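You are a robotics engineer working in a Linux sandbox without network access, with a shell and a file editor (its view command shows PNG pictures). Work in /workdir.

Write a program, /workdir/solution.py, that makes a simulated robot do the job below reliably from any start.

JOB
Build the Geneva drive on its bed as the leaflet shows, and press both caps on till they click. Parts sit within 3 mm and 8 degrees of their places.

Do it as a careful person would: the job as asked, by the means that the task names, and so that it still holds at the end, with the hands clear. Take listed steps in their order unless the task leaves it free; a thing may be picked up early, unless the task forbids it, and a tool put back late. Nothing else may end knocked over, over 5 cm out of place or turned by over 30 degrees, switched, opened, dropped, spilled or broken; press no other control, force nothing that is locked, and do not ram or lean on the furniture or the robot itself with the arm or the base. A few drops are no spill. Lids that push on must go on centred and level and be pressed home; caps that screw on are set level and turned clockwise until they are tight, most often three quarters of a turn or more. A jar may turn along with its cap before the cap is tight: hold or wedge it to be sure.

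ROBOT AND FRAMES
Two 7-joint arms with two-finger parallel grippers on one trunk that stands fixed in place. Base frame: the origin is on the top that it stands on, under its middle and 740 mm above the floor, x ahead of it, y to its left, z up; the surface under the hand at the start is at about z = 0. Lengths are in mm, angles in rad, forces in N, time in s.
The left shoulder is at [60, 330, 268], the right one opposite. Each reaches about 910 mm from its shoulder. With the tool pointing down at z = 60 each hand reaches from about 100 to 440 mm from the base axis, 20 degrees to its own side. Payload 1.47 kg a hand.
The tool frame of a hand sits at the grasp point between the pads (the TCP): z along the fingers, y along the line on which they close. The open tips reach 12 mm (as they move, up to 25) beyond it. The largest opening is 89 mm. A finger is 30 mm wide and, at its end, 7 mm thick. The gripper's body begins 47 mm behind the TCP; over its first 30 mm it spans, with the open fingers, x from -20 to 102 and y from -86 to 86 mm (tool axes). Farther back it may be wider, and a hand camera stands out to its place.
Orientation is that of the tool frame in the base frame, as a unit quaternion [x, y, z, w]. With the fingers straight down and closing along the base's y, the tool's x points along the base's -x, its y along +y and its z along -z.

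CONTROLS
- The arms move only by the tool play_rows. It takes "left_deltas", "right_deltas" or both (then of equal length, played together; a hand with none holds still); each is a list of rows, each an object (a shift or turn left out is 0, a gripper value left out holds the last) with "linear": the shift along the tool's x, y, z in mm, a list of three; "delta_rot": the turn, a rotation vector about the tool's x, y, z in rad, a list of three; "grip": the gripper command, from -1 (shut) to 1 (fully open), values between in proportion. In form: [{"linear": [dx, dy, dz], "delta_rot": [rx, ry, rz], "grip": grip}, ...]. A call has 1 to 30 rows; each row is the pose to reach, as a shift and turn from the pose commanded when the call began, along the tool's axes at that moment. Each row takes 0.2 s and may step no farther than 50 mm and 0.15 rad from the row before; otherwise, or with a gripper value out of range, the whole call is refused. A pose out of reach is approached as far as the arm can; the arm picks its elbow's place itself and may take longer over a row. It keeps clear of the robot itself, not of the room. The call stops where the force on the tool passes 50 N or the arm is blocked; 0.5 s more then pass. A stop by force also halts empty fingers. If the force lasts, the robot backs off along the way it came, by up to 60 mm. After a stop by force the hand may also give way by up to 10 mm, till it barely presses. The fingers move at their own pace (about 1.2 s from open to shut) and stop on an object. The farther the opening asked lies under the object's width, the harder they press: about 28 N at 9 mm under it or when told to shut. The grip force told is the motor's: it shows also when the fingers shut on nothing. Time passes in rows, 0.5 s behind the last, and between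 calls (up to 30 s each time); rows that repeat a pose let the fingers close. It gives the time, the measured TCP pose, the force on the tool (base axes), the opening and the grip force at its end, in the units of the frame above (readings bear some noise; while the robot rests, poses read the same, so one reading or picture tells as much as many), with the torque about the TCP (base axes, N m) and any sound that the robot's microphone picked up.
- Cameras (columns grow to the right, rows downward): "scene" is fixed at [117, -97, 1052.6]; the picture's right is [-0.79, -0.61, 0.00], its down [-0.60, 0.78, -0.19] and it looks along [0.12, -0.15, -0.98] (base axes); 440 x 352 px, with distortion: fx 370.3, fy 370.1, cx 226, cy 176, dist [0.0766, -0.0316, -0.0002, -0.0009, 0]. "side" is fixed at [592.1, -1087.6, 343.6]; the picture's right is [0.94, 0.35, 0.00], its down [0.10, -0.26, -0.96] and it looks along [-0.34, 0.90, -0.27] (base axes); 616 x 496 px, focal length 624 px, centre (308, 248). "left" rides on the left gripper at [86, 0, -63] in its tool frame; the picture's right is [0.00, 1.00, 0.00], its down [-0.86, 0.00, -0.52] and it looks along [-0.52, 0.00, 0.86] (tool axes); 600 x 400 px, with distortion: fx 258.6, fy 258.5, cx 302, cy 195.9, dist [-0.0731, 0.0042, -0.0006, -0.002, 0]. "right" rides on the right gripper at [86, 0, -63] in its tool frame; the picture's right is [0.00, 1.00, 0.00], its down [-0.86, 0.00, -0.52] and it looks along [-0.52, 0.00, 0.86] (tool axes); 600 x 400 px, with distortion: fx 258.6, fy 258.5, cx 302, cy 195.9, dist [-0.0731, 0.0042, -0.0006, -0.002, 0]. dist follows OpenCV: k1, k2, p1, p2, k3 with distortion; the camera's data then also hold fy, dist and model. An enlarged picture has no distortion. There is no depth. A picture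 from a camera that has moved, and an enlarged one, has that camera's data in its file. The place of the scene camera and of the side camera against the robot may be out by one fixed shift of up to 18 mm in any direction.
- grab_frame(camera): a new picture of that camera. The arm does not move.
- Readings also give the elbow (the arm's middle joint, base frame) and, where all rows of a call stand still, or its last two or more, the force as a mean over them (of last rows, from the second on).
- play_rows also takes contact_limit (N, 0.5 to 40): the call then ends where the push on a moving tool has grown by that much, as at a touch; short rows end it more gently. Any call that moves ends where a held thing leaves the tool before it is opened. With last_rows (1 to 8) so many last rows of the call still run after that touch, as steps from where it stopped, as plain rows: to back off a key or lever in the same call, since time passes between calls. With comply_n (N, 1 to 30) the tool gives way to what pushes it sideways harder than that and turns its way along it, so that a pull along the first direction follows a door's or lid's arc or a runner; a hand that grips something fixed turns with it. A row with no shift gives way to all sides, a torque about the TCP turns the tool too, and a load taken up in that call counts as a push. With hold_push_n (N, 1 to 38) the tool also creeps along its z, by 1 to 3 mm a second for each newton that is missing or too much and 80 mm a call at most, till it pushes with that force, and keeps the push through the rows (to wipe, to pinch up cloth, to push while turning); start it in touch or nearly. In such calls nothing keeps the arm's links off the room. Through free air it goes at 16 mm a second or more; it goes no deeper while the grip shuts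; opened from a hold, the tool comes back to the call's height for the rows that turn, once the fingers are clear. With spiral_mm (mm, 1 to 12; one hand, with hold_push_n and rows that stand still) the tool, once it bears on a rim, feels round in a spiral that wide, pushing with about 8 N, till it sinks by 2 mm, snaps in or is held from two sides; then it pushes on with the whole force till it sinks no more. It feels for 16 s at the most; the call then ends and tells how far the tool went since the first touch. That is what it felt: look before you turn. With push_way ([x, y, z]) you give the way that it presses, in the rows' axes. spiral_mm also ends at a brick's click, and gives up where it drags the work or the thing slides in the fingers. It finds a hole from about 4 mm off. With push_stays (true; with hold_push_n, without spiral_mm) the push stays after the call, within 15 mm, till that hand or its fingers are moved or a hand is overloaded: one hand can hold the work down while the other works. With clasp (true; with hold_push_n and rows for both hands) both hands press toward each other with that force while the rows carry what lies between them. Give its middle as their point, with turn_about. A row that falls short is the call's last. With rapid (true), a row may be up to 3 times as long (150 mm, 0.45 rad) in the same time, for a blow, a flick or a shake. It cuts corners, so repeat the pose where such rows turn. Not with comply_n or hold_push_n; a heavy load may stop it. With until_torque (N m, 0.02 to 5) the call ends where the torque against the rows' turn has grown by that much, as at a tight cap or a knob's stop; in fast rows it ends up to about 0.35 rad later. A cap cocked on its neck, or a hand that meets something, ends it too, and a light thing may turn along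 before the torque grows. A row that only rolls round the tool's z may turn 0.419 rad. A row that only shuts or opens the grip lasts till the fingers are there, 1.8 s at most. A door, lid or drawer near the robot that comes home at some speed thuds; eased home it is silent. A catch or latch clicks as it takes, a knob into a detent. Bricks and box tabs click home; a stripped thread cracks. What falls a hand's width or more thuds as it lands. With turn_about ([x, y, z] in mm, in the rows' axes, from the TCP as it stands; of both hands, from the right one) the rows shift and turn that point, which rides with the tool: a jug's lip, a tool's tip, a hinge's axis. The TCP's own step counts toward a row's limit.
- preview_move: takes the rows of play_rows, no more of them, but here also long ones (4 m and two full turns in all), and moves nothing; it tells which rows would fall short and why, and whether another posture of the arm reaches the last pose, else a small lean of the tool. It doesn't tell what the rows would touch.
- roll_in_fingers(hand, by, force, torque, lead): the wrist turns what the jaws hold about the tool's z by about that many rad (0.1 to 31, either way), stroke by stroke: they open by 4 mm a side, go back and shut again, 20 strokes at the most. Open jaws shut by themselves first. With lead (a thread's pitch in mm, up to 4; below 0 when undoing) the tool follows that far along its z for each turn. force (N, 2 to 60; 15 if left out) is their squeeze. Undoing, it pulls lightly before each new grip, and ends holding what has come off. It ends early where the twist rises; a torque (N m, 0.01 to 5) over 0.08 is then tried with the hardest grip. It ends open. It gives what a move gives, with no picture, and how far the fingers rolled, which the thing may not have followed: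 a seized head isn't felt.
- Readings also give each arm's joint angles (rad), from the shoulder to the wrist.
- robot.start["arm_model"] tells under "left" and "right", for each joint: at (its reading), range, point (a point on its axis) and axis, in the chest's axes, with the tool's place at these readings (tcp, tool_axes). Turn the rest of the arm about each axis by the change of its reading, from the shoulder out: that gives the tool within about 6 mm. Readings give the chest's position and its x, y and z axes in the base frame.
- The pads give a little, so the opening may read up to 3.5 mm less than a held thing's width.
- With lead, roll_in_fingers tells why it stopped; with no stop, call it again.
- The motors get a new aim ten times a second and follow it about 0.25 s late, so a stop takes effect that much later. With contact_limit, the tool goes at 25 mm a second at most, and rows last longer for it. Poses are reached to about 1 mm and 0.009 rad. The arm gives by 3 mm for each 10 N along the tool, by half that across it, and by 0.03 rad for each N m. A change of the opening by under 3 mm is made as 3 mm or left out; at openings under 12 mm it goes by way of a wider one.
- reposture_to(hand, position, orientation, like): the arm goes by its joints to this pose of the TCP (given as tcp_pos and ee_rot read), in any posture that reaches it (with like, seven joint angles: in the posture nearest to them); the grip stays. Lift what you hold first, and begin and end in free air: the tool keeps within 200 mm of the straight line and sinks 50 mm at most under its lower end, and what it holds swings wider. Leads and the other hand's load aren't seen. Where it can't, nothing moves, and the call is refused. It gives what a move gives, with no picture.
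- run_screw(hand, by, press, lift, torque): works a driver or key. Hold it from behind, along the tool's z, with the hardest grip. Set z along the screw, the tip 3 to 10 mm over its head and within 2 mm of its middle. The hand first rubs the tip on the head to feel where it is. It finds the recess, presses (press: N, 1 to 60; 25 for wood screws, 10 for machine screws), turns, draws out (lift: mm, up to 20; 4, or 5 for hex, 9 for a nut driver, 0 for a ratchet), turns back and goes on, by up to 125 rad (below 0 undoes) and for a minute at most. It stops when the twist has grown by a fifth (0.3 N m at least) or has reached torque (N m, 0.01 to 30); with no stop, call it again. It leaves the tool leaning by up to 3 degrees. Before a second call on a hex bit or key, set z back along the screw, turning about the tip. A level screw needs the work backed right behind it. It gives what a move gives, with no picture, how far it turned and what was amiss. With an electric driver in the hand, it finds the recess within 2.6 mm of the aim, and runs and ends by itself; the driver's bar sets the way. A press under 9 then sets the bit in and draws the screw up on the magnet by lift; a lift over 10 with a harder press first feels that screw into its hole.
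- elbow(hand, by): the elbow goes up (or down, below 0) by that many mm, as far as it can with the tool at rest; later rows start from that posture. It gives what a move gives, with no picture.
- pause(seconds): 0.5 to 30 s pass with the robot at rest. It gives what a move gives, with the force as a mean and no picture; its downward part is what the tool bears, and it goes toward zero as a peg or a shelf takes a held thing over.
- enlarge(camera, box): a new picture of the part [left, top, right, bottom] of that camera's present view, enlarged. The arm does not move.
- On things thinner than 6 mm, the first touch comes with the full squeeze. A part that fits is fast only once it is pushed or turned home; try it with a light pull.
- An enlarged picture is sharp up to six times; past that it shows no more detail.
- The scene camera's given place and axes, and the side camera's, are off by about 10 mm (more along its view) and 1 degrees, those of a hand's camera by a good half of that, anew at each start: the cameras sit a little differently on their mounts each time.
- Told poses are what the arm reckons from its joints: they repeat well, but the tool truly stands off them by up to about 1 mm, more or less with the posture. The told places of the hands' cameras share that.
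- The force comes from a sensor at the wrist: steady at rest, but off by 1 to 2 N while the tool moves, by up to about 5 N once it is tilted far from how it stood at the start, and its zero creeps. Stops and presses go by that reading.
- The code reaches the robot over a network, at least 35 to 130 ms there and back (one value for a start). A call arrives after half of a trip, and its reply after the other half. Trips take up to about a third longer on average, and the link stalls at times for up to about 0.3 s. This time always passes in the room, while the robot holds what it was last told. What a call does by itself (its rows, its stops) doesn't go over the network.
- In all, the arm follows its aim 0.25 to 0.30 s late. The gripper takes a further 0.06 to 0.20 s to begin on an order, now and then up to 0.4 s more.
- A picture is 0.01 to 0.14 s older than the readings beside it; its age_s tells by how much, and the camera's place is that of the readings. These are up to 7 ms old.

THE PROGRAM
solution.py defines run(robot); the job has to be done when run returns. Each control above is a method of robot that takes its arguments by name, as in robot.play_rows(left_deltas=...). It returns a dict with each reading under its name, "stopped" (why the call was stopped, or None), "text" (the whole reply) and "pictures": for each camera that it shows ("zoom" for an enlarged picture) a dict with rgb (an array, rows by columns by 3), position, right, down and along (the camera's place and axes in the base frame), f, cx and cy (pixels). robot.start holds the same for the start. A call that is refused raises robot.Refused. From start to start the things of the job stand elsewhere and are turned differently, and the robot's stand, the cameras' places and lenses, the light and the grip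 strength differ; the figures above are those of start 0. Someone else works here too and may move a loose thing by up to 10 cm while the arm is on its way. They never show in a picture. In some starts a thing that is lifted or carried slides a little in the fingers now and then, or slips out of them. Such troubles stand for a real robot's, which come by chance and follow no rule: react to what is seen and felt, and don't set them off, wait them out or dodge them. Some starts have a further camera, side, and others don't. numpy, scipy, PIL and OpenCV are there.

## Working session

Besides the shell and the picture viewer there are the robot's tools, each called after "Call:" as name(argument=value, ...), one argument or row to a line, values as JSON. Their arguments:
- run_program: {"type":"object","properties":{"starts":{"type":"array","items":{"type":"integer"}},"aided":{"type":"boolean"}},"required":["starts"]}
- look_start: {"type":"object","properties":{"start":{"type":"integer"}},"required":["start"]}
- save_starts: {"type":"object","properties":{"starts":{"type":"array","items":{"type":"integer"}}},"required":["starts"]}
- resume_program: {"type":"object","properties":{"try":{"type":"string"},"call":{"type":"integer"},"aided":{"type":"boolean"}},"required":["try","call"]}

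Start 0 reads:
clock: 0.0
left_tcp_pos: [458.6, -61.6, 232.1]
left_ee_rot: [0.0, 1.0, 0.0, 0.0]
left_ft_force: [0.0, 0.0, 0.0]
left_ft_torque: [0.0, 0.0, 0.0]
left_opening: 88.8
left_grip_force: 0.0
left_joint angles: [0.675, 0.298, 0.117, 1.651, -0.037, 1.194, -2.34]
left_elbow: [162.0, 239.9, 533.1]
right_tcp_pos: [413.0, -485.9, 345.1]
right_ee_rot: [0.0, 1.0, 0.0, -0.001]
right_ft_force: [0.0, 0.0, 0.0]
right_ft_torque: [0.0, 0.0, 0.0]
right_opening: 88.8
right_grip_force: 0.1
right_joint angles: [-1.058, -0.37, 0.522, 2.018, 0.182, 1.45, 2.553]
right_elbow: [52.0, -261.9, 558.1]
chest position: [-0.1, -0.0, 268.0]
chest axes: [[1.0, -0.0002, 0.0], [0.0002, 1.0, 0.0], [0.0, 0.0, 1.0]]
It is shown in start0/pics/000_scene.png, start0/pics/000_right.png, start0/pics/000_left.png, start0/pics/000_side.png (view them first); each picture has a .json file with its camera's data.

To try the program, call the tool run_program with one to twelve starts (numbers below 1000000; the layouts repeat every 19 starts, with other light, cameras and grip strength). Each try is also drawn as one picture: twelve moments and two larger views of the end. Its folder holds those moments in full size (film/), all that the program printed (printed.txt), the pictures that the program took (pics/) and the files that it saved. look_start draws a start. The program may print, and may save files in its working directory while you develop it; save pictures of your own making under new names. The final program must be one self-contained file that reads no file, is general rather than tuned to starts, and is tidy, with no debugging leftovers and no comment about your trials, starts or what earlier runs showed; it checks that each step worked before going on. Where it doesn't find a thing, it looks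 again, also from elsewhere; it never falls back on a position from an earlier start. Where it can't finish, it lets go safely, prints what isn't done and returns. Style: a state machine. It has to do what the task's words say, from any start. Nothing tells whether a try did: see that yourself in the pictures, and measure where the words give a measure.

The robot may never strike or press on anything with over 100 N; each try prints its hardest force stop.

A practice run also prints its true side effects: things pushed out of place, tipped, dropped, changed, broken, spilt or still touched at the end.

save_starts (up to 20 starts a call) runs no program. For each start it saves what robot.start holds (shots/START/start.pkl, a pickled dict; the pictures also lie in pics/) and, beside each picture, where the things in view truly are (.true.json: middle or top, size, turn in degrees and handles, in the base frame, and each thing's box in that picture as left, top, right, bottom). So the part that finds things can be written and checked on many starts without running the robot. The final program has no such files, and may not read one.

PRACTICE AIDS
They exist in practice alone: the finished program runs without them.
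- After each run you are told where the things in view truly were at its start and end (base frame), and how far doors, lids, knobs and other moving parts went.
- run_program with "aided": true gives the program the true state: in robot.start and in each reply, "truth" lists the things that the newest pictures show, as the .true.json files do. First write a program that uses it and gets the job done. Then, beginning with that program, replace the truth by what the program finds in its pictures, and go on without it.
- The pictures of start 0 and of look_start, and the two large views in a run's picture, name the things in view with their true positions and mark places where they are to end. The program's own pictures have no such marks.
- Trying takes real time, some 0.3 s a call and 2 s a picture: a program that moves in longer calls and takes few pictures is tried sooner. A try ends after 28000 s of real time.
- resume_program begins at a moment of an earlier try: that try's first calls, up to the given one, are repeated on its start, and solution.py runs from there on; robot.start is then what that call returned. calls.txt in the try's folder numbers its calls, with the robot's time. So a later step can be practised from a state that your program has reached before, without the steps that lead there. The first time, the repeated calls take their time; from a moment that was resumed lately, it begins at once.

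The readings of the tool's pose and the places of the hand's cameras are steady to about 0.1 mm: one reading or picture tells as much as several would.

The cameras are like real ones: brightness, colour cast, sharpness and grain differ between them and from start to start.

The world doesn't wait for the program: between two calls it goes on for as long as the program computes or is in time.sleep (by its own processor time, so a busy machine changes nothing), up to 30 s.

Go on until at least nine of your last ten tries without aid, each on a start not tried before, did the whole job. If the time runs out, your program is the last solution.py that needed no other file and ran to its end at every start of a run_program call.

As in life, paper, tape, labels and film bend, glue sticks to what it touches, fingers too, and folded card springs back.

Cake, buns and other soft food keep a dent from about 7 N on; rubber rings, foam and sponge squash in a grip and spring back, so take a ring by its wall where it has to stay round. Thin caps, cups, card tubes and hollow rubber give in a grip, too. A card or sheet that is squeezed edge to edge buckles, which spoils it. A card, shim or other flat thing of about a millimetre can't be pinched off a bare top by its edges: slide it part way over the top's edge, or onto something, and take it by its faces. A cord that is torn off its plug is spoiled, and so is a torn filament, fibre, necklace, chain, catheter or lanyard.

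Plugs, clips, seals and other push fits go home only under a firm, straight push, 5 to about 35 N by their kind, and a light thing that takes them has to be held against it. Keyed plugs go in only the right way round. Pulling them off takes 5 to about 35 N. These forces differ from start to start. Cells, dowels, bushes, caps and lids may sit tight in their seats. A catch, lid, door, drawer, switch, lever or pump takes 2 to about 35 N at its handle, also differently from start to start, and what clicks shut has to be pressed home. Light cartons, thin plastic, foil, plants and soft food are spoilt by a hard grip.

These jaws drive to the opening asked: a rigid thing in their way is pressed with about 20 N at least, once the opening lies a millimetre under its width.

```bash
cd /workdir; ls -laR . | head -60; cat start0/pics/*.json; nproc; free -g
```

```text
.:
total 16
drwxr-xr-x  4 agent agent 4096 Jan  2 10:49 .
drwxr-xr-x 22 root  root  4096 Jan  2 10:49 ..
drwxr-xr-x  2 agent agent 4096 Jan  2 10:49 pics
drwxr-xr-x  3 agent agent 4096 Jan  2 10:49 start0

./pics:
total 8
drwxr-xr-x 2 agent agent 4096 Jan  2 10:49 .
drwxr-xr-x 4 agent agent 4096 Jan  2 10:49 ..

./start0:
total 12
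drwxr-xr-x 3 agent agent 4096 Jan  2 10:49 .
drwxr-xr-x 4 agent agent 4096 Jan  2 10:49 ..
drwxr-xr-x 2 agent agent 4096 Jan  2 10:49 pics

./start0/pics:
total 1464
drwxr-xr-x 2 agent agent   4096 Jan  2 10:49 .
drwxr-xr-x 3 agent agent   4096 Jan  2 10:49 ..
-rw-r--r-- 1 agent agent    272 Jan  1  1970 000_left.json
-rw-r--r-- 1 agent agent 374521 Jan  1  1970 000_left.png
-rw-r--r-- 1 agent agent    272 Jan  1  1970 000_right.json
-rw-r--r-- 1 agent agent 342250 Jan  1  1970 000_right.png
-rw-r--r-- 1 agent agent    276 Jan  1  1970 000_scene.json
-rw-r--r-- 1 agent agent 247479 Jan  1  1970 000_scene.png
-rw-r--r-- 1 agent agent    196 Jan  1  1970 000_side.json
-rw-r--r-- 1 agent agent 503692 Jan  1  1970 000_side.png
{"position": [372.2, -62.0, 295.0], "right": [0.0009, 1.0, 0.0002], "down": [0.8557, -0.0009, 0.5175], "along": [0.5175, -0.0003, -0.8557], "f": 258.6, "cx": 302.0, "cy": 195.9, "fy": 258.5, "dist": [-0.0731, 0.0042, -0.0006, -0.002, 0], "model": "radial", "age_s": 0.039}{"position": [327.1, -486.4, 408.2], "right": [0.0011, 1.0, 0.0001], "down": [0.8564, -0.001, 0.5162], "along": [0.5162, -0.0005, -0.8564], "f": 258.6, "cx": 302.0, "cy": 195.9, "fy": 258.5, "dist": [-0.0731, 0.0042, -0.0006, -0.002, 0], "model": "radial", "age_s": 0.022}{"position": [117.0, -97.0, 1052.6], "right": [-0.7919, -0.6107, 0.0], "down": [-0.5995, 0.7773, -0.191], "along": [0.1167, -0.1513, -0.9816], "f": 370.3, "cx": 226.0, "cy": 176.0, "fy": 370.1, "dist": [0.0766, -0.0316, -0.0002, -0.0009, 0], "model": "radial", "age_s": 0.038}{"position": [592.1, -1087.6, 343.6], "right": [0.9361, 0.3518, 0.0], "down": [0.0963, -0.2561, -0.9618], "along": [-0.3384, 0.9004, -0.2736], "f": 623.7, "cx": 308.0, "cy": 248.0, "age_s": 0.019}2
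               total        used        free      shared  buff/cache   available
Mem:               3           0           3           0           0           3
Swap:              0           0           0
```

View /workdir/start0/pics/000_scene.png

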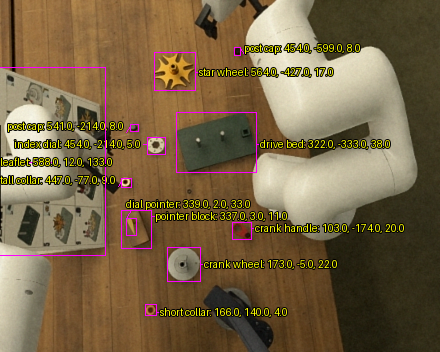

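View /workdir/start0/pics/000_right.png

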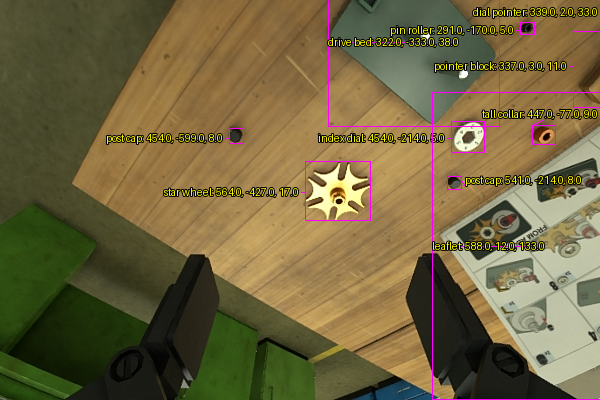

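View /workdir/start0/pics/000_left.png

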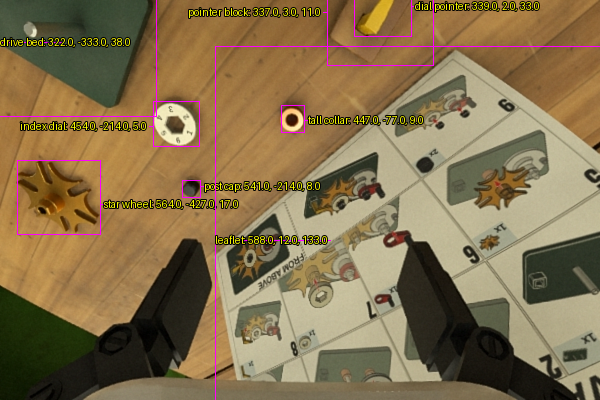

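View /workdir/start0/pics/000_side.png

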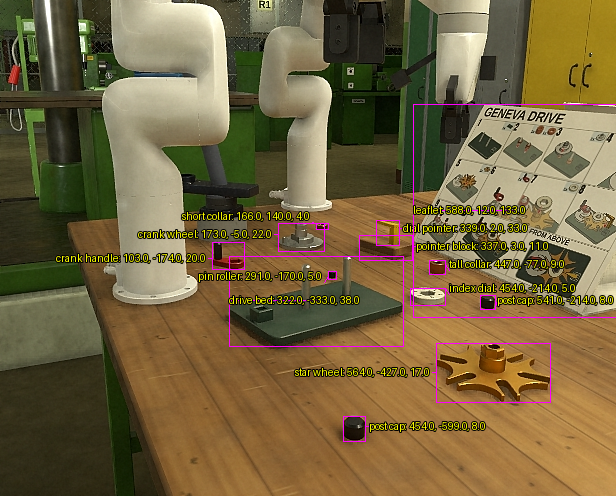

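Call:
save_starts(
  starts=[0,1,2,3,4,5,6,7,8,9,10,11,12,13,14,15,16,17,18],
)

```text
shots/0: start.pkl, pics/000_scene.true.json, pics/000_right.true.json, pics/000_left.true.json, pics/000_side.true.json
shots/1: start.pkl, pics/000_scene.true.json, pics/000_right.true.json, pics/000_left.true.json, pics/000_side.true.json
shots/2: start.pkl, pics/000_scene.true.json, pics/000_right.true.json, pics/000_left.true.json, pics/000_side.true.json
shots/3: start.pkl, pics/000_scene.true.json, pics/000_right.true.json, pics/000_left.true.json, pics/000_side.true.json
shots/4: start.pkl, pics/000_scene.true.json, pics/000_right.true.json, pics/000_left.true.json, pics/000_side.true.json
shots/5: start.pkl, pics/000_scene.true.json, pics/000_right.true.json, pics/000_left.true.json, pics/000_side.true.json
shots/6: start.pkl, pics/000_scene.true.json, pics/000_right.true.json, pics/000_left.true.json, pics/000_side.true.json
shots/7: start.pkl, pics/000_scene.true.json, pics/000_right.true.json, pics/000_left.true.json, pics/000_side.true.json
shots/8: start.pkl, pics/000_scene.true.json, pics/000_right.true.json, pics/000_left.true.json, pics/000_side.true.json
shots/9: start.pkl, pics/000_scene.true.json, pics/000_right.true.json, pics/000_left.true.json, pics/000_side.true.json
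shots/10: start.pkl, pics/000_scene.true.json, pics/000_right.true.json, pics/000_left.true.json, pics/000_side.true.json
shots/11: start.pkl, pics/000_scene.true.json, pics/000_right.true.json, pics/000_left.true.json, pics/000_side.true.json
shots/12: start.pkl, pics/000_scene.true.json, pics/000_right.true.json, pics/000_left.true.json, pics/000_side.true.json
shots/13: start.pkl, pics/000_scene.true.json, pics/000_right.true.json, pics/000_left.true.json, pics/000_side.true.json
shots/14: start.pkl, pics/000_scene.true.json, pics/000_right.true.json, pics/000_left.true.json, pics/000_side.true.json
shots/15: start.pkl, pics/000_scene.true.json, pics/000_right.true.json, pics/000_left.true.json, pics/000_side.true.json
shots/16: start.pkl, pics/000_scene.true.json, pics/000_right.true.json, pics/000_left.true.json, pics/000_side.true.json
shots/17: start.pkl, pics/000_scene.true.json, pics/000_right.true.json, pics/000_left.true.json, pics/000_side.true.json
shots/18: start.pkl, pics/000_scene.true.json, pics/000_right.true.json, pics/000_left.true.json, pics/000_side.true.json
```

```bash
cd /workdir; ls -R shots | head -40; cat shots/0/pics/*scene.true.json; python3 -c "import cv2, scipy, numpy, sys; print(cv2.__version__, scipy.__version__, numpy.__version__, sys.version)"; pip list 2>/dev/null
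```

```text
shots:
0
1
10
11
12
13
14
15
16
17
18
2
3
4
5
6
7
8
9

shots/0:
pics
start.pkl

shots/0/pics:
000_left.json
000_left.png
000_left.true.json
000_right.json
000_right.png
000_right.true.json
000_scene.json
000_scene.png
000_scene.true.json
000_side.json
000_side.png
000_side.true.json

shots/1:
{"time_s": 0.0, "things": [{"name": "drive bed", "centre": [322.0, -333.0, 38.0], "size": [212.0, 130.0, 76.0], "yaw": -125.0, "tilt": 0, "foot_top_z": [0.0, 76.0], "box": [176, 112, 256, 172]}, {"name": "short collar", "centre": [166.0, 140.0, 4.0], "size": [26.0, 26.0, 8.0], "yaw": 165.0, "tilt": 0, "foot_top_z": [0.0, 8.0], "box": [145, 304, 156, 315]}, {"name": "tall collar", "centre": [447.0, -77.0, 9.0], "size": [26.0, 26.0, 17.0], "yaw": -101.0, "tilt": 0, "foot_top_z": [0.0, 17.0], "box": [121, 178, 131, 187]}, {"name": "crank wheel", "centre": [173.0, -5.0, 22.0], "size": [88.0, 88.0, 43.0], "yaw": -137.0, "tilt": 0, "foot_top_z": [0.0, 43.0], "box": [167, 247, 200, 281]}, {"name": "pin roller", "centre": [291.0, -170.0, 5.0], "size": [12.0, 12.0, 10.0], "yaw": 36.0, "tilt": 0, "foot_top_z": [0.0, 10.0]}, {"name": "star wheel", "centre": [564.0, -427.0, 17.0], "size": [114.0, 121.0, 34.0], "yaw": -37.0, "tilt": 0, "foot_top_z": [0.0, 34.0], "box": [154, 52, 195, 90]}, {"name": "crank handle", "centre": [103.0, -174.0, 20.0], "size": [58.0, 32.0, 40.0], "yaw": -180.0, "tilt": 0, "foot_top_z": [0.0, 40.0], "box": [232, 222, 251, 239]}, {"name": "index dial", "centre": [454.0, -214.0, 5.0], "size": [50.0, 50.0, 10.0], "yaw": 61.0, "tilt": 0, "foot_top_z": [0.0, 10.0], "box": [147, 137, 165, 154]}, {"name": "dial pointer", "centre": [339.0, 2.0, 33.0], "size": [49.0, 12.0, 51.0], "yaw": -29.0, "tilt": 0, "foot_top_z": [8.0, 59.0], "box": [126, 218, 136, 235]}, {"name":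 "post cap", "centre": [541.0, -214.0, 8.0], "size": [20.0, 20.0, 15.0], "yaw": -89.0, "tilt": 0, "foot_top_z": [0.0, 15.0], "box": [130, 124, 138, 131]}, {"name": "post cap", "centre": [454.0, -599.0, 8.0], "size": [20.0, 20.0, 15.0], "yaw": -78.0, "tilt": 0, "foot_top_z": [0.0, 15.0], "box": [234, 47, 240, 55]}, {"name": "leaflet", "centre": [588.0, 12.0, 133.0], "size": [420.0, 193.0, 265.0], "yaw": -46.0, "tilt": 0, "foot_top_z": [0.0, 265.0], "box": [-1, 67, 105, 255]}, {"name": "pointer block", "centre": [337.0, 3.0, 11.0], "size": [90.0, 50.0, 22.0], "yaw": -29.0, "tilt": 0, "foot_top_z": [0.0, 22.0], "box": [121, 210, 151, 248]}]}4.12.0 1.16.1 2.3.5 3.13.15 (main, Aug  5 2026, 12:25:43) [GCC 15.3.0]
```

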